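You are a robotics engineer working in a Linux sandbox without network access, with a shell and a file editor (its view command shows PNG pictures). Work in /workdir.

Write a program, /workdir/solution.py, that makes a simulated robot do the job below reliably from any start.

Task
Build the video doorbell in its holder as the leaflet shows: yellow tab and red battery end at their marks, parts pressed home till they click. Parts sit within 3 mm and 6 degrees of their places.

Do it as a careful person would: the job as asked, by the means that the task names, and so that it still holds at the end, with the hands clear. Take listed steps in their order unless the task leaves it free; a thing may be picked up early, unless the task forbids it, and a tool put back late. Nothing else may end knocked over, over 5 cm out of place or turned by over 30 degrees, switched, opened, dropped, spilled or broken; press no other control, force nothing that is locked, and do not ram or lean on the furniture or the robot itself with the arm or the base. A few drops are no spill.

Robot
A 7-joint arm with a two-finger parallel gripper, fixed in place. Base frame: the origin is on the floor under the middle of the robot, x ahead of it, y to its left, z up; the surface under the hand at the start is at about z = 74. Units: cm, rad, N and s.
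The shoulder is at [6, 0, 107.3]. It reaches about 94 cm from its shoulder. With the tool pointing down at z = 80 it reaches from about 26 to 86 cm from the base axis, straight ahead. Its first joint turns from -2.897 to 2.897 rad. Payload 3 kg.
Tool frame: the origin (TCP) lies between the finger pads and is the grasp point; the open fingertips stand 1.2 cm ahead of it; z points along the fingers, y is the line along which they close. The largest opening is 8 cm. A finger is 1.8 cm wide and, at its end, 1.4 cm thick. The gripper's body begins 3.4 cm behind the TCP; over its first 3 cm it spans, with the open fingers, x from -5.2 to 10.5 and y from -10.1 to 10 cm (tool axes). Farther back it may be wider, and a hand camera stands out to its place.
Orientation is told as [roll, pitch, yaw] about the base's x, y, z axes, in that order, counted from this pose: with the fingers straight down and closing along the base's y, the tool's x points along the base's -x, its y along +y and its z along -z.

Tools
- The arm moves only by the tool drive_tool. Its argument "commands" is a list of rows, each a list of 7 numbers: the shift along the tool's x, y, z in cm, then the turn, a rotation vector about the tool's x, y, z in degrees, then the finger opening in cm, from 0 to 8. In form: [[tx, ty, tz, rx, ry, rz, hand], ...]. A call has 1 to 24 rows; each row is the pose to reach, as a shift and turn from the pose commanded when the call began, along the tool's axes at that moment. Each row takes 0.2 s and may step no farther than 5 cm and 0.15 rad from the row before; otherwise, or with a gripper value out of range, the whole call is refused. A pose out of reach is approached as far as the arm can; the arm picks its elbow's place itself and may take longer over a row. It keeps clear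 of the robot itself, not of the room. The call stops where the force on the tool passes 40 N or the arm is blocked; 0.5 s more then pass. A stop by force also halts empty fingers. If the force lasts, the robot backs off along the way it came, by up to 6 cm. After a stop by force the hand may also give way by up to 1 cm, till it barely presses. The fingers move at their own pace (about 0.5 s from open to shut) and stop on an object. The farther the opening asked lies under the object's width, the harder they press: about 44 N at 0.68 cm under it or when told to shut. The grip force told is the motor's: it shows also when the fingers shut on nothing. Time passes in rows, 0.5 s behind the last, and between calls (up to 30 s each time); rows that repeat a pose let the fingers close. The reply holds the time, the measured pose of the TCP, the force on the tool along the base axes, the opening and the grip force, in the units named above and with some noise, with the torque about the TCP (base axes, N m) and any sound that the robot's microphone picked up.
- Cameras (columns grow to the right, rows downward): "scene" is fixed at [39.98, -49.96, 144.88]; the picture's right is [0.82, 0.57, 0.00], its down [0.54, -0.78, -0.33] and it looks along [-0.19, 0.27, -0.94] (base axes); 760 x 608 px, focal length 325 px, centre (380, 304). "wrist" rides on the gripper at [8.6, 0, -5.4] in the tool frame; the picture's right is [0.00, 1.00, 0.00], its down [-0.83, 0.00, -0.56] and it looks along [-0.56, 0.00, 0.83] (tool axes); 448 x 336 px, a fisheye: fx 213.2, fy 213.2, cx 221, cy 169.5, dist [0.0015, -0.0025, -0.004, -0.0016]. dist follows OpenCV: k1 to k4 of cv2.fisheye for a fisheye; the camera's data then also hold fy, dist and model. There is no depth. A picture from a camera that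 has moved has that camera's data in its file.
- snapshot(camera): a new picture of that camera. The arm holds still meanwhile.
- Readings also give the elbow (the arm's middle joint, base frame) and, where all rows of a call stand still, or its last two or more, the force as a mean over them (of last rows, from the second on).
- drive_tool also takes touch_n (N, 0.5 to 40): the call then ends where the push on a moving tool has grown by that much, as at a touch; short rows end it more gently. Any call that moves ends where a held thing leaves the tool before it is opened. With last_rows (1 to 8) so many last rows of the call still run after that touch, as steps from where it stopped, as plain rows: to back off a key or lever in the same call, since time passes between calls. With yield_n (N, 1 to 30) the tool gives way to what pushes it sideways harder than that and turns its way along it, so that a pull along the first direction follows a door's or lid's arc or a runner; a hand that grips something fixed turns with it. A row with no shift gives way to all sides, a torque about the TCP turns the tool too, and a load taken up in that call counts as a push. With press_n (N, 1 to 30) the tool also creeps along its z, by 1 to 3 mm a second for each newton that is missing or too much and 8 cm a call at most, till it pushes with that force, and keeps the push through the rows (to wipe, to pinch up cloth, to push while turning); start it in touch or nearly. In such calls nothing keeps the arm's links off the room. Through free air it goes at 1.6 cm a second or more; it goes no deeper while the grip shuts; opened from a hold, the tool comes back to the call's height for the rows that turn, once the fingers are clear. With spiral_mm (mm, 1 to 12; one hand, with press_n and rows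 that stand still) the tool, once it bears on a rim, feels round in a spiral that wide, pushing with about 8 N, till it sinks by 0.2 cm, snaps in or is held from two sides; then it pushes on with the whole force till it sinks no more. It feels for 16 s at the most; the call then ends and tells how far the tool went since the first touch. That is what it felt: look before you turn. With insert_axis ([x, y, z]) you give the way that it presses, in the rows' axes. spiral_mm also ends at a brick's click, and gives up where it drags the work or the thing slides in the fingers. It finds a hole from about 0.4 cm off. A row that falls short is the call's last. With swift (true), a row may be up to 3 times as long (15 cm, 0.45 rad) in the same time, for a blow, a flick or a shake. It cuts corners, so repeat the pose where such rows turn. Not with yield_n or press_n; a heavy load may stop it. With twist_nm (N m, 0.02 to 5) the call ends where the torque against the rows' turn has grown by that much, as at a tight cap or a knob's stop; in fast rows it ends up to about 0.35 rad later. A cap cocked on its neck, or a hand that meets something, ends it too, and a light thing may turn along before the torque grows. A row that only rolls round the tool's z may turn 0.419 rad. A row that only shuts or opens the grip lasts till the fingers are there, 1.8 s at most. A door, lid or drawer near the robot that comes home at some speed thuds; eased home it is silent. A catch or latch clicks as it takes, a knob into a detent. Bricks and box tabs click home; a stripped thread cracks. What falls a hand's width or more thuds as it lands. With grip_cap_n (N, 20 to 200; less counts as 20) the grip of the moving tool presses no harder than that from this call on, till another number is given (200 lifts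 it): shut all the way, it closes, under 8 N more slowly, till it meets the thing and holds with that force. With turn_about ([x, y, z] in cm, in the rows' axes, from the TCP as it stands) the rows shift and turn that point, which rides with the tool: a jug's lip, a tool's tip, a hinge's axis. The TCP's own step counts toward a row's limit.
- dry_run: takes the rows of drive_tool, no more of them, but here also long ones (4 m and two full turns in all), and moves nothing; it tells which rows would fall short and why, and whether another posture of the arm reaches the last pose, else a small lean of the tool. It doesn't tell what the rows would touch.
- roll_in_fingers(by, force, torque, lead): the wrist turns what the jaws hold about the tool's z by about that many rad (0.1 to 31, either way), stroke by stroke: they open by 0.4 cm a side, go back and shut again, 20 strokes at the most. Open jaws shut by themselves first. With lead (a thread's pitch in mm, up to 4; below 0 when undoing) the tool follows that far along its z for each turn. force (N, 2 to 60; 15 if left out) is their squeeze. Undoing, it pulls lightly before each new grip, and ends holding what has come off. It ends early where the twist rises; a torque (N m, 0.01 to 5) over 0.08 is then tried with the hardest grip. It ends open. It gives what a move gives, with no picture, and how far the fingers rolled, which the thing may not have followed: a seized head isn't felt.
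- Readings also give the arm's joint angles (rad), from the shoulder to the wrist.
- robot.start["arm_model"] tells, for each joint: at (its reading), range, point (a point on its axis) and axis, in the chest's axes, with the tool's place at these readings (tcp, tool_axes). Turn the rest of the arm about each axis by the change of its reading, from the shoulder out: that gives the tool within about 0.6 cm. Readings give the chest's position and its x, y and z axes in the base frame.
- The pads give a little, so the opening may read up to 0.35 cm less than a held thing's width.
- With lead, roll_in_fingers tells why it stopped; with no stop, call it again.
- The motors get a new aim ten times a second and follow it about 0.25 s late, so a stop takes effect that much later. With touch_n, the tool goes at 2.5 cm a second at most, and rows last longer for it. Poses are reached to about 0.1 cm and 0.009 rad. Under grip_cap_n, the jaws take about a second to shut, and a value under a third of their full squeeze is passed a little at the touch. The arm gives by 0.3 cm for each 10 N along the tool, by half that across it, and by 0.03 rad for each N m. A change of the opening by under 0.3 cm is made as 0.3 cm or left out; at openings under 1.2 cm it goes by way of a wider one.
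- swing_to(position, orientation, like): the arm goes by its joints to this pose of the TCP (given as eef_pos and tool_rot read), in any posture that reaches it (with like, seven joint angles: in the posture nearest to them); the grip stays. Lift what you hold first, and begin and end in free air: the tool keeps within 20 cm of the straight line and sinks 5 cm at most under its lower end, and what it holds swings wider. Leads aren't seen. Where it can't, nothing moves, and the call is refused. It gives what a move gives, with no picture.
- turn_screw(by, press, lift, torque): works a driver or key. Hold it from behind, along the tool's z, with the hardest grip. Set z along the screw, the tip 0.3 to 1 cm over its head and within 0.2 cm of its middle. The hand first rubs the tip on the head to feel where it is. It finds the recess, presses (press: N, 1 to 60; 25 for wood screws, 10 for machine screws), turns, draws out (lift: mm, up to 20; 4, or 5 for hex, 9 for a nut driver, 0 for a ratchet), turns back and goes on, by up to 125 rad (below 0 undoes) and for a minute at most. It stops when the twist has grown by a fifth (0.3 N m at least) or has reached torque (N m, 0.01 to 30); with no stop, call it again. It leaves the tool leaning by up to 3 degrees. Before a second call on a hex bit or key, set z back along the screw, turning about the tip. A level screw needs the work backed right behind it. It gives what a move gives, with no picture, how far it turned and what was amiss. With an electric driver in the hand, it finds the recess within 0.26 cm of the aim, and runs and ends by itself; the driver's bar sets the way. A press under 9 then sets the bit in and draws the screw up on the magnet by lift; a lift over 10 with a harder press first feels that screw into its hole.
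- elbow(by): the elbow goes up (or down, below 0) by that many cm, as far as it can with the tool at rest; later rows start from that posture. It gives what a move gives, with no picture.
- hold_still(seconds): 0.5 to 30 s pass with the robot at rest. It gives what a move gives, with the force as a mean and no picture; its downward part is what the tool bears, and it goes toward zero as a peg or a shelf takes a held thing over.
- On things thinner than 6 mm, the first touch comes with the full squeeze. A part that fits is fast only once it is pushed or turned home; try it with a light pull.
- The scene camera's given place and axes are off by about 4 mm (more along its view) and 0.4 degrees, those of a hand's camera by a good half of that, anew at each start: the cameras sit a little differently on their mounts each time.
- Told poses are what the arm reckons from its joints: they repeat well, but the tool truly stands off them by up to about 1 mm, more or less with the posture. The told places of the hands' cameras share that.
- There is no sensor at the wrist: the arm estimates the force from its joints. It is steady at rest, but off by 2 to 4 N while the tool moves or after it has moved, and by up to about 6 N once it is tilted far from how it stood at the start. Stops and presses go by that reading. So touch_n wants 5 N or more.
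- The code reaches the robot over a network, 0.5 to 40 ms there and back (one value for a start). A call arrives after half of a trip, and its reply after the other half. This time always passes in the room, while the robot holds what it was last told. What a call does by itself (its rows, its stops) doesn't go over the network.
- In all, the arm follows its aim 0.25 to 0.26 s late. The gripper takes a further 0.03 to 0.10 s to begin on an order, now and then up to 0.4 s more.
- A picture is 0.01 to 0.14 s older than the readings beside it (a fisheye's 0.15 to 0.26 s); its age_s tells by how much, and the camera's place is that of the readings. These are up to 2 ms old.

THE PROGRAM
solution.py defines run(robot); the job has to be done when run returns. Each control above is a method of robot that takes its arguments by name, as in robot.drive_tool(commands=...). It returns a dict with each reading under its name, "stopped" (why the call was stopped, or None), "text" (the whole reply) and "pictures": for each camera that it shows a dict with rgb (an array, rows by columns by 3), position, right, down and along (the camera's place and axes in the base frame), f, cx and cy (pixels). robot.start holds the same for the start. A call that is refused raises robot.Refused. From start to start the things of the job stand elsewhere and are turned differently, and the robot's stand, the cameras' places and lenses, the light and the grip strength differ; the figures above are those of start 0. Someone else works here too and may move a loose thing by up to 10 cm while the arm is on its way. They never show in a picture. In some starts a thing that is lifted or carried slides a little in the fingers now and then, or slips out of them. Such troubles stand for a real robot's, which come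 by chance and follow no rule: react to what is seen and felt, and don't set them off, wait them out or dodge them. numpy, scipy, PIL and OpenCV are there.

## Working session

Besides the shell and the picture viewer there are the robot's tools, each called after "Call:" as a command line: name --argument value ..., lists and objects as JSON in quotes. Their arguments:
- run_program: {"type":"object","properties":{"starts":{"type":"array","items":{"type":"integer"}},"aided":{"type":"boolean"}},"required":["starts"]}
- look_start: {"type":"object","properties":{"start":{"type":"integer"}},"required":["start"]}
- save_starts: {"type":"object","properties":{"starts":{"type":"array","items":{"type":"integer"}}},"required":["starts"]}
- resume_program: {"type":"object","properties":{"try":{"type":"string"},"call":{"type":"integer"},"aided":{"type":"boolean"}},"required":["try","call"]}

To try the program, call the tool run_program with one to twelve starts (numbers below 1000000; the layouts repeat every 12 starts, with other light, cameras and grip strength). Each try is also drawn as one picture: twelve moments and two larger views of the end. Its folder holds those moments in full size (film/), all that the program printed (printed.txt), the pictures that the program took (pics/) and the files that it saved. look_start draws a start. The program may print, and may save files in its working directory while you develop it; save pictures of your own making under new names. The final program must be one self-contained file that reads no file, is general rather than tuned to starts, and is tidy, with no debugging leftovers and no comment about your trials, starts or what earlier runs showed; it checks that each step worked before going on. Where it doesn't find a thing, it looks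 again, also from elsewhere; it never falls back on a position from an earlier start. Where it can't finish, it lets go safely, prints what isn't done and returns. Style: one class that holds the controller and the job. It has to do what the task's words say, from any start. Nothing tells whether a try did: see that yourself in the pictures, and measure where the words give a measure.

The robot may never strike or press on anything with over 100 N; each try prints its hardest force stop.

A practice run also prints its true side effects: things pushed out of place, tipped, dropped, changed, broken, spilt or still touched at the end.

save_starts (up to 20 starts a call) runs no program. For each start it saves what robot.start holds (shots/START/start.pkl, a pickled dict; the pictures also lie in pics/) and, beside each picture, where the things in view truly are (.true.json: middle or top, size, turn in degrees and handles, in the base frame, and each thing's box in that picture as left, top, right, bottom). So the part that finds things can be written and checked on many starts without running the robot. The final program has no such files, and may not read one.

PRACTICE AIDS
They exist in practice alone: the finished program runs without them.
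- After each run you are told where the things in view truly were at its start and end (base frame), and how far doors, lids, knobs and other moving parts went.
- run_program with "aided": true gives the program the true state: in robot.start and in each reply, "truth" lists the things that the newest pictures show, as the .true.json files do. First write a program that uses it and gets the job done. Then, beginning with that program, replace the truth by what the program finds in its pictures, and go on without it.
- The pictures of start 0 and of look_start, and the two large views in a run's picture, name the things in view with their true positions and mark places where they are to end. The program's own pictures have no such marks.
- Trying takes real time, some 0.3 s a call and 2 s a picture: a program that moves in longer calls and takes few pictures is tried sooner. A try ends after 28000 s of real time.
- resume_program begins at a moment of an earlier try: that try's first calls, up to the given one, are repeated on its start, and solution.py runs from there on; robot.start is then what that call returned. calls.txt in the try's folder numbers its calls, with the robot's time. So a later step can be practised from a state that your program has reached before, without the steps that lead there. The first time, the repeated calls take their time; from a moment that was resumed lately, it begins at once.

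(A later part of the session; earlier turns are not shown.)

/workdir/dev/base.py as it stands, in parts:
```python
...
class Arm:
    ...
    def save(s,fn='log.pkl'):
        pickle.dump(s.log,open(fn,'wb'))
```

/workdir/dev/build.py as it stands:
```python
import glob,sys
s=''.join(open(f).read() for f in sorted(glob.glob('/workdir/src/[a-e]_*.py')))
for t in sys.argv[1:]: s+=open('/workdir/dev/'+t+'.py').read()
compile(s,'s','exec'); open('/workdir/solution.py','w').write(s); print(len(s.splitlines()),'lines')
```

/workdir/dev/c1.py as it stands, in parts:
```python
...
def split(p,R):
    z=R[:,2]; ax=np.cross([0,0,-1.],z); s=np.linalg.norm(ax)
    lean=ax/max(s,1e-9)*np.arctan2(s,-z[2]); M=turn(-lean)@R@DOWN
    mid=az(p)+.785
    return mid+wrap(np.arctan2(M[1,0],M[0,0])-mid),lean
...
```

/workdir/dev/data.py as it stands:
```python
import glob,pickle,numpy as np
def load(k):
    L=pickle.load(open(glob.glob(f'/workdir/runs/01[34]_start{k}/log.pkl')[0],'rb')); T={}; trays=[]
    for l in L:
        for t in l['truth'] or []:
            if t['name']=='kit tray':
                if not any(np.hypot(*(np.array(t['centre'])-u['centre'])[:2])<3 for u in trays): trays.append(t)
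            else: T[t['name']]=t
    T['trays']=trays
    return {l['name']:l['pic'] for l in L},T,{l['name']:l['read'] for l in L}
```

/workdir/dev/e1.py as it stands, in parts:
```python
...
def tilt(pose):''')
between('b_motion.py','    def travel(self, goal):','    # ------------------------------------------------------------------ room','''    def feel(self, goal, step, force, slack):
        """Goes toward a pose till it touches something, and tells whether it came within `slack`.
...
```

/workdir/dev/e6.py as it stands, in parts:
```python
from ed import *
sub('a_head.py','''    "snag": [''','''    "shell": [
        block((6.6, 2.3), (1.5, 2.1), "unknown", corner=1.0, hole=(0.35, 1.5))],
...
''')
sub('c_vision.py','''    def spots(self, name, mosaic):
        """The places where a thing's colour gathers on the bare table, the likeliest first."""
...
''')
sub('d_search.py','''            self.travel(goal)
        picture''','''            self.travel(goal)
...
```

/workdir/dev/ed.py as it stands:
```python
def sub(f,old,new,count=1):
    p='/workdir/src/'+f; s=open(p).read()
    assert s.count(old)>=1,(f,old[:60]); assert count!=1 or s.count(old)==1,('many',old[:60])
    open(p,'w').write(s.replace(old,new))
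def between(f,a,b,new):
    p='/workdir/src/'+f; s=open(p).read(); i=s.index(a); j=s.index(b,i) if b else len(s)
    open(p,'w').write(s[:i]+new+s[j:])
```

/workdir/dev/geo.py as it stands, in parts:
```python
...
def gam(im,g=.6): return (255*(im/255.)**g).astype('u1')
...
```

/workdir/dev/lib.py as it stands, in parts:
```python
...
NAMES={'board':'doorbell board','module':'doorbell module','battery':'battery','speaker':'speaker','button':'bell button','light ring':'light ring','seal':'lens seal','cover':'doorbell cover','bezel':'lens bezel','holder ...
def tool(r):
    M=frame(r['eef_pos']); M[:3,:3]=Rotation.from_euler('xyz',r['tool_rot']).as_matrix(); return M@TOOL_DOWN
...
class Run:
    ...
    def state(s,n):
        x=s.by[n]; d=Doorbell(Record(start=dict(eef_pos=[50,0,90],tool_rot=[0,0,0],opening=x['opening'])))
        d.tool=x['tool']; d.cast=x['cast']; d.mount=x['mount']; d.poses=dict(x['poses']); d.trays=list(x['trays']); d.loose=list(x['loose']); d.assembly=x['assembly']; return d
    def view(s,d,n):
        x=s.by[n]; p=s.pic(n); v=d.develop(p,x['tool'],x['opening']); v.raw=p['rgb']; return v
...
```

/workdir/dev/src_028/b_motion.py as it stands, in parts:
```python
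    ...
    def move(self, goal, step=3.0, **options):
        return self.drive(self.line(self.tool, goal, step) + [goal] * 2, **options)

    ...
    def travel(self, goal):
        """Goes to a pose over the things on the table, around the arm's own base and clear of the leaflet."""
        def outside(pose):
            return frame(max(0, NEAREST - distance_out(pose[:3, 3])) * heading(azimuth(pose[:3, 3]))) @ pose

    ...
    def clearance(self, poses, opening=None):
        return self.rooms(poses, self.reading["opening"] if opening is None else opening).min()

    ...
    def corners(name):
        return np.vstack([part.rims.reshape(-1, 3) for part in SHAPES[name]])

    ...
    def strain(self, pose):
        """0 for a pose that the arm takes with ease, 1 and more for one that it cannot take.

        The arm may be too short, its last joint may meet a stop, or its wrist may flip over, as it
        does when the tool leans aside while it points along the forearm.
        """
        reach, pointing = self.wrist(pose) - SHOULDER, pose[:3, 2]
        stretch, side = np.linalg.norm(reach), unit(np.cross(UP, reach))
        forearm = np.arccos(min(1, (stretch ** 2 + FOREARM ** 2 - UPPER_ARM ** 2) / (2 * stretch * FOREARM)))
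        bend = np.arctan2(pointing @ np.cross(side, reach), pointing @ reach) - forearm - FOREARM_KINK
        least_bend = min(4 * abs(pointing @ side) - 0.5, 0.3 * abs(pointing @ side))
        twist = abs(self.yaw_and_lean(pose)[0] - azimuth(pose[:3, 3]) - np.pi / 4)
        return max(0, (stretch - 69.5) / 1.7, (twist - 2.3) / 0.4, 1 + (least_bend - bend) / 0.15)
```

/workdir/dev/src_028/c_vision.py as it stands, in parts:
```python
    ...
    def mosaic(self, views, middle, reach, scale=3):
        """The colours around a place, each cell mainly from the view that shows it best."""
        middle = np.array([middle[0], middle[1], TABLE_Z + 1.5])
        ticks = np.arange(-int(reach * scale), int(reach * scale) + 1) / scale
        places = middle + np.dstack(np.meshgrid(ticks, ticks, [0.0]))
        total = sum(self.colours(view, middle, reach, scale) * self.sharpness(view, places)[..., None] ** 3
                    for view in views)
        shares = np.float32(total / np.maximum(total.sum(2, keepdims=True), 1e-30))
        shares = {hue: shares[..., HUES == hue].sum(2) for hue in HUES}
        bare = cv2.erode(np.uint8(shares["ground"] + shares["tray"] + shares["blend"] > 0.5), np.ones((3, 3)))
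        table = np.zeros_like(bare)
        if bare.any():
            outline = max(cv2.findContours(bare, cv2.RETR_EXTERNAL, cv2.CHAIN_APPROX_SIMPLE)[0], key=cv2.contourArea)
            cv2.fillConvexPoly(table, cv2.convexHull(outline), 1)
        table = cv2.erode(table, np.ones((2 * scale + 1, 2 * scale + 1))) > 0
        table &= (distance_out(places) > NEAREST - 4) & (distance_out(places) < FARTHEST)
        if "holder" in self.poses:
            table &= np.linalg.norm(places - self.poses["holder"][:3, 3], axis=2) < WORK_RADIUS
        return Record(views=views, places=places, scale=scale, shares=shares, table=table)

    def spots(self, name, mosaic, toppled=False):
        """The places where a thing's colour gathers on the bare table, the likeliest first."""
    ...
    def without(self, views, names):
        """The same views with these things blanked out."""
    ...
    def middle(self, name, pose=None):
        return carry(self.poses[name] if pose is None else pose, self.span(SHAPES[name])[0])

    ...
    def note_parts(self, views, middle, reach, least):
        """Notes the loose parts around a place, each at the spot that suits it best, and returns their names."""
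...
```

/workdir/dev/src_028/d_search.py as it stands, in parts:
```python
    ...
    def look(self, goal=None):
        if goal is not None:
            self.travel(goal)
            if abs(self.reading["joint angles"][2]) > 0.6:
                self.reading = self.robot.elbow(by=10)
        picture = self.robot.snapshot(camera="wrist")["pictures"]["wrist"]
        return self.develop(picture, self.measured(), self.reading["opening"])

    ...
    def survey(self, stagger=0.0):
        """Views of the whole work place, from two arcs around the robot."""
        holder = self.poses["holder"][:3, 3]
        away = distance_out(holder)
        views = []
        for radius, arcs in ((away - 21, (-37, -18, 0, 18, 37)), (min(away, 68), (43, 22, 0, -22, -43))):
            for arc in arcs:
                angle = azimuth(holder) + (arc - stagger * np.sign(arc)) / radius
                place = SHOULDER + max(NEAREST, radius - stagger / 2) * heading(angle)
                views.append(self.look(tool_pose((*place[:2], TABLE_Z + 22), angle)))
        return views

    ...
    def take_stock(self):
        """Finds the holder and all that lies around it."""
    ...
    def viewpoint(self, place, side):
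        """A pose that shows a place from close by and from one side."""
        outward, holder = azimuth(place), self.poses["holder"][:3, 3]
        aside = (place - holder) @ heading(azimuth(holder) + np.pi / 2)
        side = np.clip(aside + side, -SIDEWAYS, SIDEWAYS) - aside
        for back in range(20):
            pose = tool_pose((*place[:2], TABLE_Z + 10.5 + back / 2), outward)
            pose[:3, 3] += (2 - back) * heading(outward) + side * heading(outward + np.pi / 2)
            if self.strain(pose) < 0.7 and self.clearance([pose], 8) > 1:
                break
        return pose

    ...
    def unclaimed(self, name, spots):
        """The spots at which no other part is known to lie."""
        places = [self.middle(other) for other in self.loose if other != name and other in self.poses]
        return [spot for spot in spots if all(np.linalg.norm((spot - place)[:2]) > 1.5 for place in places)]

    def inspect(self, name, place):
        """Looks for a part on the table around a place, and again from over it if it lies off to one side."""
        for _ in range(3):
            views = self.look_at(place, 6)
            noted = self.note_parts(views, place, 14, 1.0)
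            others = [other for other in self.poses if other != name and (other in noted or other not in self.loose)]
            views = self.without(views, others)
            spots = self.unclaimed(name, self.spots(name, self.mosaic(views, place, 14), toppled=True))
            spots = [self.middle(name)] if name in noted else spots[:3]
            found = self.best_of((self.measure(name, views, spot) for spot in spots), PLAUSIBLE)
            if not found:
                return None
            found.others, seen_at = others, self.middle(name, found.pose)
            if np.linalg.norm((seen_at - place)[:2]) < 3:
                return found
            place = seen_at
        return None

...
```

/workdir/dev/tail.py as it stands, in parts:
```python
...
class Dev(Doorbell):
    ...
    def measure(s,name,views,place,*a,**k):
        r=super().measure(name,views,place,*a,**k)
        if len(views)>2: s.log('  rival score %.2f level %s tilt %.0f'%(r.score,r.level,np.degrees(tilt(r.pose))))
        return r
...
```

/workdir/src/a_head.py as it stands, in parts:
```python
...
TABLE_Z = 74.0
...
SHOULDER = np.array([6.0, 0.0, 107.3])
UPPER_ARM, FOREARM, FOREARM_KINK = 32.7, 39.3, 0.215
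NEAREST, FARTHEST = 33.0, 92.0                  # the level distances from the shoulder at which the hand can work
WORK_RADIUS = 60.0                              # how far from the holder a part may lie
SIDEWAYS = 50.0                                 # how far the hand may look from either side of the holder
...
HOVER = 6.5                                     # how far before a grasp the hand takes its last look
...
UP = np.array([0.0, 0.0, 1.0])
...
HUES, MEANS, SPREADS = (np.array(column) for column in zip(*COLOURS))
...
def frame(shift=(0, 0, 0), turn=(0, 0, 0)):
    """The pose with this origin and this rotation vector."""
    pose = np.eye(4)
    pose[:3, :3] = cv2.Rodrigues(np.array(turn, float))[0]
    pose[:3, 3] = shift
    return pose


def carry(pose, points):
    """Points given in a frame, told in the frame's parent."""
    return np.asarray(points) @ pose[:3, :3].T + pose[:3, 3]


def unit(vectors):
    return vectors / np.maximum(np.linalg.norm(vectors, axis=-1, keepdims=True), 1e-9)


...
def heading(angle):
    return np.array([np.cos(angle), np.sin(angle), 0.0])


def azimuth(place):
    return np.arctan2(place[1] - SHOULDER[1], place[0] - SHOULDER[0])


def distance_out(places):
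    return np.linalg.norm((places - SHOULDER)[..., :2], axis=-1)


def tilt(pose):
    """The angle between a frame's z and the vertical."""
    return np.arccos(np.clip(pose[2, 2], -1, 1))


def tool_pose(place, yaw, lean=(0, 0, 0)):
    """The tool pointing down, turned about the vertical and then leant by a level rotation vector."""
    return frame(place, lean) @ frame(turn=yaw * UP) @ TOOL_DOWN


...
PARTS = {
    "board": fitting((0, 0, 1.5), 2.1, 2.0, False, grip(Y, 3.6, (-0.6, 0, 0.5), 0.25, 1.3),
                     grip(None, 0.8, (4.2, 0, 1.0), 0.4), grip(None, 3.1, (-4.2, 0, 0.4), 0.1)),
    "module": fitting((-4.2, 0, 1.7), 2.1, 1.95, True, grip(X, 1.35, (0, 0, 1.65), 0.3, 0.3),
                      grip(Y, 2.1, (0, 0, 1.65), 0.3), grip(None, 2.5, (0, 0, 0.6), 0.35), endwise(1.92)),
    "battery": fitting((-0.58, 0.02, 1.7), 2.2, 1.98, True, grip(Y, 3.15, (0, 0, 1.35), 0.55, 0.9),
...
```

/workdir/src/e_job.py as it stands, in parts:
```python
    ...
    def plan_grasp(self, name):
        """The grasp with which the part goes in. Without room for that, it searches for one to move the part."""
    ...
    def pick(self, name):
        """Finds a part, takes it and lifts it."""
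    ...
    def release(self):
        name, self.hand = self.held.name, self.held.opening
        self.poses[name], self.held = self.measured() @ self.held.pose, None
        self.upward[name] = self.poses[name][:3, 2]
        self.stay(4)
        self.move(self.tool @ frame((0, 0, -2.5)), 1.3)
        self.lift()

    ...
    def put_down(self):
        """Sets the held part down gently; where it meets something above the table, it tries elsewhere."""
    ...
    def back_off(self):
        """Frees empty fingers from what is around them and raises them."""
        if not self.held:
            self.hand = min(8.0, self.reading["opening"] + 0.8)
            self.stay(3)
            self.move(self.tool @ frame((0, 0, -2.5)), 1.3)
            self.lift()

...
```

```bash
cd /workdir/dev; export OMP_NUM_THREADS=1 OPENBLAS_NUM_THREADS=1; python - <<'E'
from ed import *
sub('a_head.py','''NEAREST, FARTHEST = 33.0, 92.0                  # the level distances from the shoulder at which the hand can work
''','''NEAREST, FARTHEST = 23.0, 92.0                  # the level distances from the shoulder at which a part can be taken
BERTH = 33.0                                    # how far the hand keeps from the shoulder to travel or look
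''')
sub('b_motion.py','max(0, NEAREST - distance_out','max(0, BERTH - distance_out')
sub('b_motion.py','''        The arm may be too short, its last joint may meet a stop, or its wrist may flip over, as it
        does when the tool leans aside while it points along the forearm.''','''        The arm may be too short or too tightly folded, its last joint may meet a stop, or its wrist may
        flip over, as it does when the tool leans aside while it points along the forearm.''')
sub('b_motion.py','''        return max(0, (stretch - 69.5) / 1.7, (twist - 2.3) / 0.4, 1 + (least_bend - bend) / 0.15)''','''        return max(0, (stretch - 69.5) / 1.7, (22 - stretch) / 3, (twist - 2.3) / 0.4, 1 + (least_bend - bend) / 0.15)''')
sub('c_vision.py','> NEAREST - 4)','> NEAREST)')
sub('d_search.py','max(NEAREST, radius','max(BERTH, radius')
sub('d_search.py','''            pose[:3, 3] += (2 - back) * heading(outward) + side * heading(outward + np.pi / 2)''','''            ahead = max(2 - back, BERTH - distance_out(place))
            pose[:3, 3] += ahead * heading(outward) + side * heading(outward + np.pi / 2)''')
E
grep -n NEAREST ../src/*.py | cut -c1-120; bash tr.sh 027_start118 "light ring" 22 | cut -c1-130
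```

```text
../src/a_head.py:20:NEAREST, FARTHEST = 23.0, 92.0                  # the level distances from the shoulder at which a p
../src/c_vision.py:204:        sides = np.stack([self.sample(labels, (cells + sign * 1.8 * across)[None], cv2.INTER_NEAR
../src/c_vision.py:210:        labels = cv2.resize(labels, pixels.shape[:2], interpolation=cv2.INTER_NEAREST_EXACT)
../src/c_vision.py:312:        table &= (distance_out(places) > NEAREST) & (distance_out(places) < FARTHEST)
561 1295.1 == light ring
565 1298.6 inspect [37.8 41.8] score 1.67 level True z -0.00 tilt 0 [err 0.0 0.0 0.0 y0 true tilt 0]
567 1304.0 rival score 1.69 level True tilt 0
572 1315.5 pick direct True cost 0.0 lean 0 pitch 0 strain 0.0 room 0.52 kind 0 [err 0.0 0.0 0.0 y0 true tilt 0] o 2.83
573 1319.4 DROP [-2.3 2.3 4. ]
574 1321.2 !! insert dropped
580 1329.1 inspect [50.9 45.4] None
584 1332.5 inspect_work None
594 1345.1 elbow 0.33 
609 1365.5 inspect [63.1 52.8] None
613 1371.3 inspect [-7.1 40.8] None
618 1390.1 elbow -0.661 
619 1390.1 inspect [43.3 -9.6] None
623 1406.1 inspect [62.3 52.1] None
623 1406.1 pick o 8.0
623 1406.1 !! pick the light ring is not in sight
629 1414.2 inspect [63.1 52.8] None
633 1418.2 inspect_work None
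657 1448.3 inspect [63.1 52.7] None
659 1453.0 elbow -0.691 
662 1455.6 elbow -0.827 
663 1455.6 inspect [40.6 -4.9] None
```

```bash
cd /workdir/dev; export OMP_NUM_THREADS=1 OPENBLAS_NUM_THREADS=1; cat > u35.py <<'E'
from lib import *
R=Run('027_start118'); d=R.state(609); V=[R.view(d,n) for n in (607,609)]
t=[t for x in (607,609) for t in R.by[x]['truth'] if t['name']=='light ring'][-1]; print({k:t[k] for k in('centre','tilt','foot_top_z','yaw')})
place=np.array([63.1,52.8,75.5]); name='light ring'; d.poses.pop(name,None)
L=d.poses['leaflet']; print('leaflet',L[:3,3].round(1),np.degrees(tilt(L)).round(),'ring in leaflet frame',carry(np.linalg.inv(L),t['centre']).round(1))
print([ (n,d.middle(n).round(1)) for n in d.loose if n in d.poses])
noted=d.note_parts(V,place,14,1.0); print(noted)
others=[o for o in d.poses if o!=name and (o in noted or o not in d.loose)]
W=d.without(V,others); m=d.mosaic(W,place,14); sp=d.spots(name,m,True); print(sp[:4].round(1))
for VV in (W,d.without(V,[o for o in others if o!='leaflet'])):
    f=d.measure(name,VV,place); print('%.2f'%f.score,np.degrees(tilt(f.pose)).round(),d.middle(name,f.pose).round(1))
ims=[np.hstack([(gam(v.raw,.7)*(.45+.55*w.usable[...,None])).astype('u1') for v,w in zip(V,W)])]
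mm=cv2.resize(np.dstack([m.shares['ground']*150+m.shares['pale']*255,m.shares['ground']*140+m.shares['teal']*255+m.table*60,m.shares['teal']*255+m.shares['pale']*255]).clip(0,255).astype('u1'),(336,336),interpolation=0)
Image.fromarray(np.hstack([ims[0],mm])).save('/workdir/v/a.png')
if 1:
  d.poses[name]=f.pose
  try: g=d.plan_grasp(name); print(g.kind,g.cost,g.room,180-np.degrees(tilt(g.tool)),180-np.degrees(tilt(g.pose)),d.clearance([g.tool@frame((0,0,-HOVER))],g.opening))
  except RuntimeError as e: print(e)
E
python u35.py
```

```text
{'centre': [63.5, 52.9, 75.5], 'tilt': 90, 'foot_top_z': [73.6, 77.4], 'yaw': -121.0}
leaflet [65.5 53.2 74.4] 60.0 ring in leaflet frame [-1.2  0.1  2. ]
[('seal', array([46.8, 31.9, 74.7])), ('cover', array([69.7, 32.9, 76.1])), ('bezel', array([31.2, 52.7, 75.4]))]
[]
[]
1.65 90.0 [63.4 53.1 75.7]
1.54 90.0 [63.6 52.8 75.6]
(0, 0) 17.40084209667416 0.10307130931349776 29.712800685218383 95.37762005861366 1.6
```

View /workdir/v/a.png

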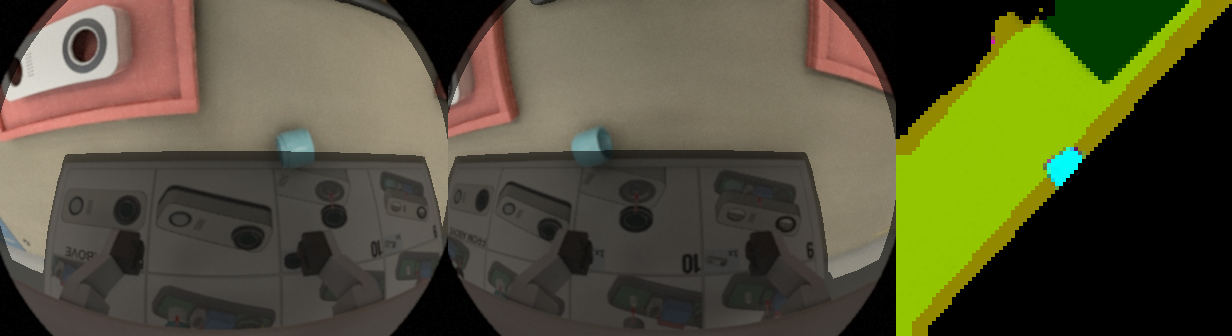

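```bash
cd /workdir/dev; export OMP_NUM_THREADS=1 OPENBLAS_NUM_THREADS=1; python - <<'E'
from ed import *
sub('d_search.py','''            spots = self.unclaimed(name, self.spots(name, self.mosaic(views, place, 14), toppled=True))
            spots = [self.middle(name)] if name in noted else spots[:3]
''','''            spots = self.unclaimed(name, self.spots(name, self.mosaic(views, place, 14), toppled=True))
            spots = [self.middle(name)] if name in noted else spots[:3] + self.unclaimed(name, [place])
''')
E
cat > awk.py <<'E'

class Awk(Dev):
    """leaves parts in awkward places and takes them again"""
    def get(s,name):
        for _ in range(6):
            try:
                if s.held: s.put_down()
                s.pick(name)
                if s.held.direct: return True
            except (RuntimeError, s.robot.Refused) as e:
                s.setback=str(e); s.back_off()
        s.log('GAVE UP')
        if s.held: s.put_down()
    def build(s):
        s.take_stock(); rng=np.random.default_rng(int(s.robot.start['pictures']['wrist']['rgb'].astype(int).sum()))
        h=s.poses['holder'][:3,3]; out=azimuth(h)
        for name,where in zip(rng.permutation(['light ring','button','bezel','seal','module'])[:4],['leaflet','near','leaflet','side']):
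            name=s.name=str(name); s.log('==',name,where)
            if not s.get(name): continue
            try:
                if where=='leaflet': p=carry(s.poses['leaflet'],(rng.uniform(-14,14),0,0))-rng.uniform(2.3,3)*unit(s.poses['leaflet'][:3,1]*(1,1,0))
                elif where=='near' and distance_out(h)<56: p=SHOULDER+rng.uniform(25,27)*heading(out+rng.uniform(-.15,.15))
                else: p=SHOULDER+(distance_out(h)-30)*heading(out)+rng.uniform(12,22)*rng.choice([-1,1])*heading(out+np.pi/2)
                p[2]=TABLE_Z; opts=[]
                for y in np.arange(-6,9)*np.pi/12:
                    for lean in (0,.3,-.3,.6):
                        g=tool_pose(p,azimuth(p)+y,-lean*heading(azimuth(p)+np.pi/2)); c=carry(g@s.held.pose,s.corners(name)); g[:3,3]+=(*(p-c.mean(0))[:2],TABLE_Z+.4-c[:,2].min())
                        opts.append((max(s.strain(g),s.strain(frame(6*UP)@g))+abs(lean)+9*max(0,.3-s.clearance([g,frame(6*UP)@g],s.held.opening)),len(opts),g))
                cost,_,g=min(opts); s.log(' DROP at',p.round(1),'out %.0f cost %.1f'%(distance_out(p),cost))
                if cost>2: s.put_down(); continue
                s.travel(frame(6*UP)@g); s.move(g,1.); s.release(); s.poses[name]=frame((*(h-8*heading(out))[:2],TABLE_Z)); s.upward.pop(name)
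            except (RuntimeError, s.robot.Refused) as e:
                s.log('!!',e); s.back_off()
            if s.get(name): s.put_down()
def run(robot):
    d=Awk(robot); t=time.time()
    try: d.build()
    except Exception: print(traceback.format_exc()[-700:])
    d.log('end',round(time.time()-t),'s real',round(time.process_time()),'cpu')
    pickle.dump((d.shots,d.spy.calls),open('log.pkl','wb'))
E
python build.py tail awk
```

```text
1506 lines
```

Call:
run_program --starts '[1,5,8,10]' --aided true

```text
start 1: the program ran to its end; ended at 517 s after 305 calls; force stops 0; side effects: none; picture: runs/031_start1/film.png
truly, at the start (base frame, cm): doorbell board middle [61.0, 21.8, 75.5], turned 67.0 degrees; speaker middle [59.7, 31.2, 75.6], turned -26.0 degrees; light ring middle [75.7, -21.5, 75.2], turned -11.0 degrees; lens seal middle [57.7, -30.6, 75.6], turned 38.0 degrees; doorbell module middle [48.3, -0.7, 75.0], turned 48.0 degrees; battery middle [42.2, 27.6, 74.8], turned -134.0 degrees; bell button middle [39.5, -6.3, 74.9], turned 95.0 degrees; doorbell cover middle [64.4, -25.3, 76.0], turned -93.0 degrees; lens bezel middle [63.0, 14.9, 75.3], turned -104.0 degrees; kit tray middle [60.8, -26.5, 74.8], turned -90.0 degrees; doorbell shell middle [60.8, -2.0, 75.4], turned -90.0 degrees
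truly, at the end (base frame, cm): doorbell board middle [61.0, 21.8, 75.5], turned 67.0 degrees; light ring middle [42.2, -17.9, 75.2], turned -80.0 degrees; lens seal middle [57.7, -30.6, 75.6], turned 38.0 degrees; doorbell module middle [48.9, -1.5, 75.0], turned 59.0 degrees; bell button middle [44.0, -8.9, 74.9], turned 91.0 degrees; doorbell cover middle [64.4, -25.3, 76.0], turned -93.0 degrees; kit tray middle [60.8, -26.5, 74.8], turned -90.0 degrees; doorbell shell middle [60.8, -2.0, 75.4], turned -90.0 degrees

start 5: the program ran to its end; ended at 573 s after 316 calls; force stops 0; side effects: none; picture: runs/031_start5/film.png
truly, at the start (base frame, cm): doorbell board middle [68.5, 9.4, 76.4], turned -96.0 degrees; speaker middle [45.8, 25.9, 74.8], turned 47.0 degrees; light ring middle [36.0, -31.0, 75.2], turned 8.0 degrees; lens seal middle [42.8, -26.4, 74.8], turned 163.0 degrees; doorbell module middle [48.3, -10.1, 75.0], turned 129.0 degrees; battery middle [59.7, 30.6, 75.6], turned 6.0 degrees; bell button middle [46.7, -4.2, 74.9], turned -20.0 degrees; doorbell cover middle [65.4, -31.8, 76.0], turned -95.0 degrees; lens bezel middle [60.0, 21.6, 75.3], turned 5.0 degrees; doorbell shell middle [60.8, -7.0, 75.4], turned -90.0 degrees; kit tray middle [61.8, -32.9, 74.8], turned -92.0 degrees
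truly, at the end (base frame, cm): speaker middle [45.8, 25.9, 74.8], turned 47.0 degrees; light ring middle [42.8, 5.9, 75.2], turned -74.0 degrees; lens seal middle [42.3, -21.3, 74.8], turned -153.0 degrees; doorbell module middle [47.8, -14.4, 75.0], turned 113.0 degrees; battery middle [59.7, 30.6, 75.6], turned 6.0 degrees; bell button middle [46.7, -4.2, 74.9], turned -20.0 degrees; doorbell cover middle [65.4, -31.8, 76.0], turned -95.0 degrees; lens bezel middle [39.3, -8.8, 74.5], turned -39.0 degrees; kit tray middle [61.8, -32.9, 74.8], turned -92.0 degrees; doorbell shell middle [60.8, -7.0, 75.4], turned -90.0 degrees

start 8: the program ran to its end; ended at 605 s after 350 calls; force stops 0; side effects: none; picture: runs/031_start8/film.png
truly, at the start (base frame, cm): doorbell board middle [59.4, 23.9, 76.0], turned -9.0 degrees; speaker middle [49.5, 12.6, 74.8], turned 143.0 degrees; light ring middle [47.4, -3.9, 75.2], turned 117.0 degrees; lens seal middle [58.3, -45.3, 74.8], turned -140.0 degrees; doorbell module middle [68.9, 2.4, 75.0], turned 146.0 degrees; battery middle [66.9, 16.5, 75.6], turned -102.0 degrees; bell button middle [50.0, 1.3, 74.9], turned 150.0 degrees; doorbell cover middle [58.4, -25.3, 76.0], turned 154.0 degrees; lens bezel middle [48.7, 7.2, 74.5], turned -21.0 degrees; kit tray middle [59.9, -25.4, 74.8], turned -90.0 degrees; doorbell shell middle [60.8, -2.0, 75.4], turned -90.0 degrees
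truly, at the end (base frame, cm): doorbell board middle [59.4, 23.9, 76.0], turned -9.0 degrees; speaker middle [49.5, 12.6, 74.8], turned 143.0 degrees; light ring middle [38.4, -2.2, 75.2], turned 115.0 degrees; lens seal middle [42.4, -13.4, 74.8], turned -133.0 degrees; doorbell module middle [39.9, 1.9, 75.0], turned 88.0 degrees; battery middle [66.9, 16.5, 75.6], turned -102.0 degrees; bell button middle [48.8, -1.5, 74.9], turned 80.0 degrees; doorbell cover middle [58.4, -25.3, 76.0], turned 154.0 degrees; lens bezel middle [40.2, 10.7, 74.5], turned -78.0 degrees; doorbell shell middle [60.8, -2.0, 75.4], turned -90.0 degrees; kit tray middle [64.2, 25.8, 74.8], turned -93.0 degrees; kit tray middle [59.9, -25.4, 74.8], turned -90.0 degrees

start 10: the program ran to its end; ended at 1258 s after 559 calls; force stops 0; side effects: none; picture: runs/031_start10/film.png
truly, at the start (base frame, cm): doorbell board middle [18.4, 55.1, 75.6], turned 160.0 degrees; speaker middle [39.2, 51.1, 74.8], turned 170.0 degrees; light ring middle [37.8, 41.7, 75.2], turned -76.0 degrees; lens seal middle [46.8, 31.9, 74.8], turned -21.0 degrees; doorbell module middle [51.8, 61.2, 75.0], turned 158.0 degrees; battery middle [24.7, 82.9, 74.8], turned 83.0 degrees; bell button middle [55.0, 47.0, 74.9], turned -171.0 degrees; doorbell cover middle [69.9, 32.9, 76.0], turned -48.0 degrees; lens bezel middle [31.3, 52.8, 75.3], turned -8.0 degrees
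truly, at the end (base frame, cm): doorbell board middle [18.4, 55.1, 75.6], turned 160.0 degrees; speaker middle [39.2, 51.1, 74.8], turned 170.0 degrees; light ring middle [37.8, 41.7, 75.2], turned -76.0 degrees; lens seal middle [45.5, 29.0, 74.8], turned -118.0 degrees; doorbell module middle [29.0, 38.1, 75.0], turned 137.0 degrees; battery middle [24.7, 82.9, 74.8], turned 83.0 degrees; bell button middle [36.8, 30.8, 74.9], turned 130.0 degrees; doorbell cover middle [69.9, 32.9, 76.0], turned -48.0 degrees; lens bezel middle [47.7, 20.7, 74.5], turned -75.0 degrees; kit tray middle [68.2, 29.5, 74.8], turned -45.0 degrees; doorbell shell middle [47.9, 45.1, 75.4], turned -45.0 degrees
```

```bash
cd /workdir/runs; for k in 1 5 8 10; do echo "--- $k"; grep -v "call put_down\|call pick\|elbow\|rival\|put_down tilt\|inspect_work None" 031_start$k/trace.txt | tail -n +2 | awk '/==/{f=0;print} /DROP/{f=1} f' | sed -e 's/^ *[0-9]* *[0-9.]* *//' -e 's/direct //' -e 's/level [A-Za-z]* //' -e 's/\[err.*true tilt/[t/'| cut -c1-120; done
```

```text
--- 1
== button leaflet
DROP at [73.3  0.7 74. ] out 67 cost 0.0
inspect [52.8 -1.7] None
inspect [73.2  0.7] score 2.12 z -0.08 tilt 0 [t 0]
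pick True cost 0.0 lean 0 pitch 0 strain 0.0 room 0.40 kind 0 [t 0] o 2.05
== bezel near
DROP at [31.7  1.7 74. ] out 26 cost 0.3
inspect [52.8 -1.7] None
inspect [31.5  1.8] score 1.81 z 0.13 tilt 0 [t 0]
pick False cost 3.8 lean 11 pitch 11 strain 0.0 room 0.45 kind 0 [t 0] o 3.28
inspect [43.1  7.7] score 1.84 z 0.00 tilt 0 [t 0]
pick True cost 0.0 lean 0 pitch 0 strain 0.0 room 0.54 kind 0 [t 0] o 3.26
== module leaflet
DROP at [73.   9.2 74. ] out 68 cost 2.1
== light ring side
DROP at [31.5 18.4 74. ] out 31 cost 0.0
inspect [52.8 -1.7] None
inspect [31.6 18.4] score 1.62 z -0.05 tilt 0 [t 0]
pick True cost 0.0 lean 0 pitch 0 strain 0.0 room 0.52 kind 0 [t 0] o 2.75
end 392 s real 132 cpu
--- 5
== module leaflet
DROP at [72.8 10.4 74. ] out 68 cost 0.9
inspect [52.9 -6. ] None
inspect [73.3 10.7] score 1.53 z -0.01 tilt 0 [t 0]
pick True cost 1.6 lean 0 pitch 0 strain 0.0 room 0.15 kind 0 [t 0] o 1.97
!! pick the module is not where it was
inspect [73.  10.6] score 1.51 z -0.03 tilt 0 [t 0]
pick True cost 1.2 lean 0 pitch 0 strain 0.0 room 0.19 kind 0 [t 0] o 1.32
== light ring near
DROP at [32.7 -2.6 74. ] out 27 cost 0.3
inspect [52.9 -6. ] None
inspect [32.3 -2.5] score 1.70 z -0.02 tilt 0 [t 0]
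pick False cost 3.7 lean 9 pitch 9 strain 0.0 room 0.47 kind 0 [t 0] o 2.81
inspect [ 39.3 -10.3] score 1.52 z -0.05 tilt 0 [t 0]
pick True cost 0.0 lean 0 pitch 0 strain 0.0 room 0.52 kind 0 [t 0] o 2.81
== bezel leaflet
DROP at [73.3  2.4 74. ] out 67 cost 0.0
inspect [52.9 -6. ] None
inspect [73.2  2.6] score 1.79 z -0.04 tilt 0 [t 0]
pick True cost 1.3 lean 0 pitch 0 strain 0.0 room 0.18 kind 0 [t 0] o 3.29
== seal side
DROP at [ 29.2 -17.8  74. ] out 29 cost 0.0
inspect [52.9 -6. ] None
inspect [ 29.3 -17.9] score 1.80 z -0.01 tilt 0 [t 0]
pick True cost 1.0 lean 0 pitch 0 strain 0.0 room 0.20 kind 0 [t 0] o 0.38
end 442 s real 170 cpu
--- 8
== module leaflet
DROP at [73.7 -6.9 74. ] out 68 cost 0.0
inspect [52.8 -1.7] None
inspect [73.7 -6.9] score 1.45 z 0.02 tilt 0 [t 0]
pick True cost 0.0 lean 0 pitch 0 strain 0.0 room 0.46 kind 0 [t 0] o 1.31
== button near
DROP at [31.7  0.2 74. ] out 26 cost 0.3
inspect [52.8 -1.7] None
inspect [31.4  0.2] score 2.12 z -0.05 tilt 0 [t 0]
pick False cost 3.8 lean 11 pitch 11 strain 0.0 room 0.54 kind 0 [t 0] o 2.06
inspect [48.9 -1.5] score 2.08 z -0.12 tilt 0 [t 0]
pick True cost 0.0 lean 0 pitch 0 strain 0.0 room 0.58 kind 0 [t 0] o 2.07
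== seal leaflet
DROP at [73.2  1.6 74. ] out 67 cost 0.0
inspect [52.8 -1.7] None
inspect [73.3  1.6] score 1.85 z 0.13 tilt 0 [t 0]
pick True cost 1.0 lean 0 pitch 0 strain 0.0 room 0.20 kind 0 [t 0] o 0.37
== bezel side
DROP at [ 30.3 -14.8  74. ] out 28 cost 0.3
inspect [52.8 -1.7] None
inspect [ 30.  -14.6] score 1.89 z -0.00 tilt 0 [t 0]
pick True cost 1.1 lean 0 pitch 0 strain 0.0 room 0.54 kind 0 [t 0] o 4.4
!! pick a finger met something beside the bezel
inspect [ 30.1 -14.7] score 1.88 z -0.02 tilt 0 [t 0]
pick False cost 6.2 lean 25 pitch 25 strain 0.0 room 0.21 kind 0 [t 0] o 3.28
inspect [43.5 18.1] score 1.80 z 0.06 tilt 0 [t 0]
pick True cost 0.0 lean 0 pitch 0 strain 0.0 room 0.54 kind 0 [t 0] o 3.25
end 439 s real 147 cpu
--- 10
== button leaflet
DROP at [66.6 48.1 74. ] out 77 cost 0.0
inspect [42.6 39.3] None
inspect [66.4 48. ] score 2.14 z -0.03 tilt 0 [t 0]
pick True cost 0.0 lean 0 pitch 0 strain 0.0 room 0.55 kind 0 [t 0] o 3.13
!! pick the button is not where it was
inspect [66.6 48.1] score 2.06 z -0.11 tilt 0 [t 0]
pick True cost 0.0 lean 0 pitch 0 strain 0.0 room 0.58 kind 0 [t 0] o 2.09
== seal near
DROP at [38.2 13.4 74. ] out 35 cost 0.0
inspect [42.6 39.3] None
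inspect [38.2 13.2] score 1.79 z 0.03 tilt 0 [t 0]
pick True cost 1.0 lean 0 pitch 0 strain 0.0 room 0.20 kind 0 [t 0] o 0.36
== module leaflet
DROP at [69.5 45.3 74. ] out 78 cost 0.2
inspect [42.6 39.3] None
inspect [ 1.2 24.4] None
inspect [39.  -3.2] None
call inspect {} ["row 4 (row 4: the arm would meet the robot's body; short by 1.0 cm and 0.0 rad)"] F [1. 0. 0.] z 10.44
!! inspect the arm was stopped on its way
pick  o 7.99
inspect [ 1.2 24.4] None
inspect [30.2 -0.7] None
inspect [39.7 -3.8] None
inspect [31.7  2.8] None
call inspect {} ["row 3 (row 3: the arm would meet the robot's body; short by 0.4 cm and 0.0 rad)"] F [1. 0. 0.] z 10.52
!! inspect the arm was stopped on its way
pick  o 7.99
inspect [30.2 -0.7] None
inspect [30.2 -0.1] None
inspect [39.4 -3.5] None
inspect [14.7 22.8] None
call inspect {} ["row 3 (row 3: the arm would meet the robot's body; short by 1.0 cm and 0.0 rad)"] F [0. 0. 0.] z 10.46
!! inspect the arm was stopped on its way
pick  o 7.99
inspect [30.2 -0.1] None
inspect [69.9 45.5] score 1.61 z -0.10 tilt 0 [t 0]
pick False cost 3.5 lean 1 pitch 1 strain 0.1 room 0.30 kind 0 [t 0] o 1.3
inspect [29.  38.3] score 1.67 z -0.12 tilt 0 [t 0]
pick True cost 0.1 lean 0 pitch 0 strain 0.0 room 0.46 kind 0 [t 0] o 1.3
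== bezel side
DROP at [16.5 33.5 74. ] out 35 cost 0.0
inspect [42.6 39.3] None
inspect [16.4 33.4] score 1.83 z -0.13 tilt 0 [t 0]
pick True cost 0.0 lean 0 pitch 0 strain 0.0 room 0.54 kind 0 [t 0] o 3.28
end 1034 s real 623 cpu
```

```bash
cd /workdir/dev; export OMP_NUM_THREADS=1 OPENBLAS_NUM_THREADS=1; python - <<'E'
from ed import *
sub('c_vision.py','''        shares = {hue: shares[..., HUES == hue].sum(2) for hue in HUES}
        bare = cv2.erode(np.uint8(shares["ground"] + shares["tray"] + shares["blend"] > 0.5), np.ones((3, 3)))
''','''        bare = shares[..., np.isin(HUES, ("ground", "tray", "blend")) & (MEANS[:, 0] > -0.5)].sum(2)
        bare = cv2.erode(np.uint8(bare > 0.5), np.ones((3, 3)))
        shares = {hue: shares[..., HUES == hue].sum(2) for hue in HUES}
''')
E
cat > u34.py <<'E'
from lib import *
ims=[]
for k in range(84,96):
    f=glob.glob(f'/workdir/runs/024_start{k}') or glob.glob(f'/workdir/runs/02[2-4]_start{k-12}') or glob.glob(f'/workdir/runs/02[2-4]_start{k-24}')
    R=Run(f[0].split('/')[-1]); ns=[x['n'] for x in R.shots if x['tag']=='survey'][:10]
    last=[x['n'] for x in R.shots if x['tag']=='inspect'][0]; d=R.state(last); V=[R.view(d,n) for n in ns]
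    h=d.poses['holder'][:3,3]; m=d.mosaic(d.without(V,['leaflet']),h,55,2)
    im=np.dstack([m.shares['ground']*150+m.shares['tray']*255+m.shares['pale']*255,m.shares['ground']*140+m.shares['pale']*255+m.table*60,m.shares['ground']*100+m.shares['pale']*255]).clip(0,255).astype('u1')
    ims.append(im)
Image.fromarray(np.vstack([np.hstack(ims[:6]),np.hstack(ims[6:])])).save('/workdir/v/a.png')
E
python u34.py
```

```text
(no output)
```

View /workdir/v/a.png

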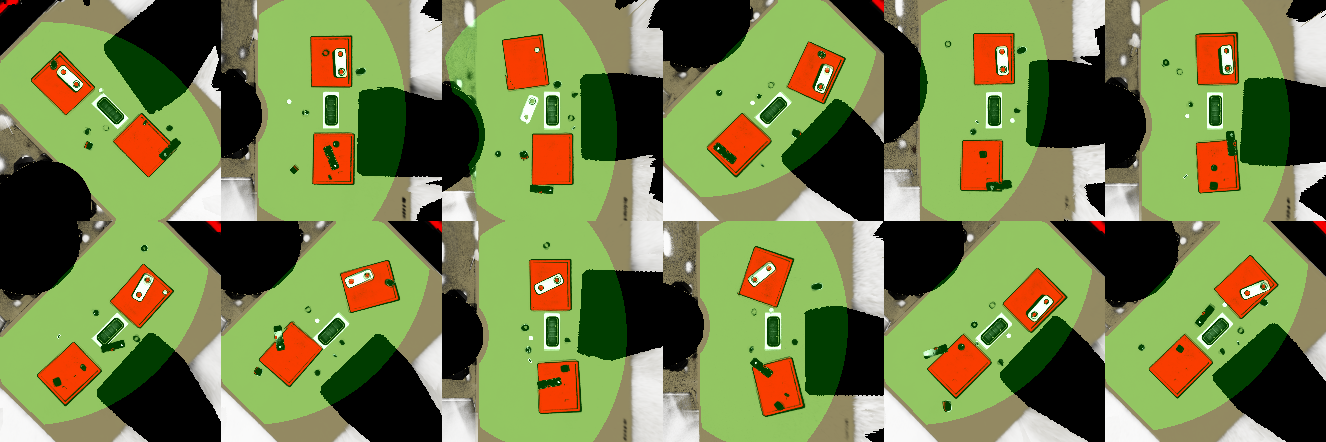

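```bash
cd /workdir/dev; export OMP_NUM_THREADS=1 OPENBLAS_NUM_THREADS=1; cat > u36.py <<'E'
from lib import *
tot=bad=0; tot2=bad2=0
for f in sorted(glob.glob('/workdir/runs/02[2-7]*/log.pkl'))[int(sys.argv[1])::2]:
    nm=f.split('/')[-2]; R=Run(nm); ins=[x['n'] for x in R.shots if x['tag']=='inspect']
    if not ins: continue
    ns=[x['n'] for x in R.shots if x['tag']=='survey'][:10]; d=R.state(ins[0]); V=[R.view(d,n) for n in ns]
    T={t['name']:t for n in ns for t in R.by[n]['truth']}
    m=d.mosaic(d.without(V,['leaflet','holder']),d.poses['holder'][:3,3],55)
    def inside(m,c):
        D=np.linalg.norm(m.places[...,:2]-c[:2],axis=2); return m.table.ravel()[D.argmin()]
    for n in PARTS:
        if NAMES[n] in T:
            tot+=1
            if not inside(m,np.array(T[NAMES[n]]['centre'])): bad+=1; print(nm,'survey',n)
    for a,b in zip(ins[::2],ins[1::2]):
        x=R.by[b]; t=[t for t in x['truth'] if t['name']==NAMES[x['name']]]
        if not t or b-a>4: continue
        c=np.array(t[0]['centre']); mid=(R.by[a]['tool'][:3,3]+x['tool'][:3,3])/2
        if np.linalg.norm((mid-c)[:2])>6: continue
        d=R.state(b); W=d.without([R.view(d,a),R.view(d,b)],[o for o in d.poses if o not in d.loose])
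        tot2+=1
        if not inside(d.mosaic(W,c,14),c): bad2+=1; print(nm,b,x['name'],'from holder %.0f'%np.linalg.norm((c-d.poses['holder'][:3,3])[:2]))
print(tot,bad,tot2,bad2)
E
python u36.py 0 > /tmp/a.txt & python u36.py 1 > /tmp/b.txt; wait; cat /tmp/a.txt /tmp/b.txt | cut -c1-70 | tail -50
```

```text
216 0 369 0
027_start118 609 light ring from holder 17
027_start118 623 light ring from holder 17
027_start118 629 light ring from holder 17
027_start118 657 light ring from holder 17
027_start118 678 light ring from holder 17
027_start118 684 light ring from holder 17
027_start118 712 light ring from holder 17
027_start118 726 light ring from holder 17
027_start118 732 light ring from holder 17
027_start118 760 light ring from holder 17
027_start118 774 light ring from holder 17
027_start118 780 light ring from holder 17
027_start118 808 light ring from holder 17
027_start118 821 light ring from holder 17
027_start118 832 light ring from holder 17
027_start118 861 light ring from holder 17
027_start118 875 light ring from holder 17
027_start118 881 light ring from holder 17
027_start118 910 light ring from holder 17
027_start118 924 light ring from holder 17
027_start118 930 light ring from holder 17
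027_start118 960 light ring from holder 17
027_start118 973 light ring from holder 17
027_start118 979 light ring from holder 17
027_start118 1007 light ring from holder 17
027_start118 1021 light ring from holder 17
027_start118 1027 light ring from holder 17
027_start118 1055 light ring from holder 17
027_start118 1071 light ring from holder 17
027_start118 1081 light ring from holder 17
027_start118 1109 light ring from holder 17
027_start118 1122 light ring from holder 17
027_start118 1128 light ring from holder 17
027_start118 1156 light ring from holder 17
027_start118 1170 light ring from holder 17
027_start118 1176 light ring from holder 17
027_start118 1207 light ring from holder 17
027_start118 1220 light ring from holder 17
216 0 388 38
```

```bash
cd /workdir/dev; python build.py tail stress
```

```text
1486 lines
```

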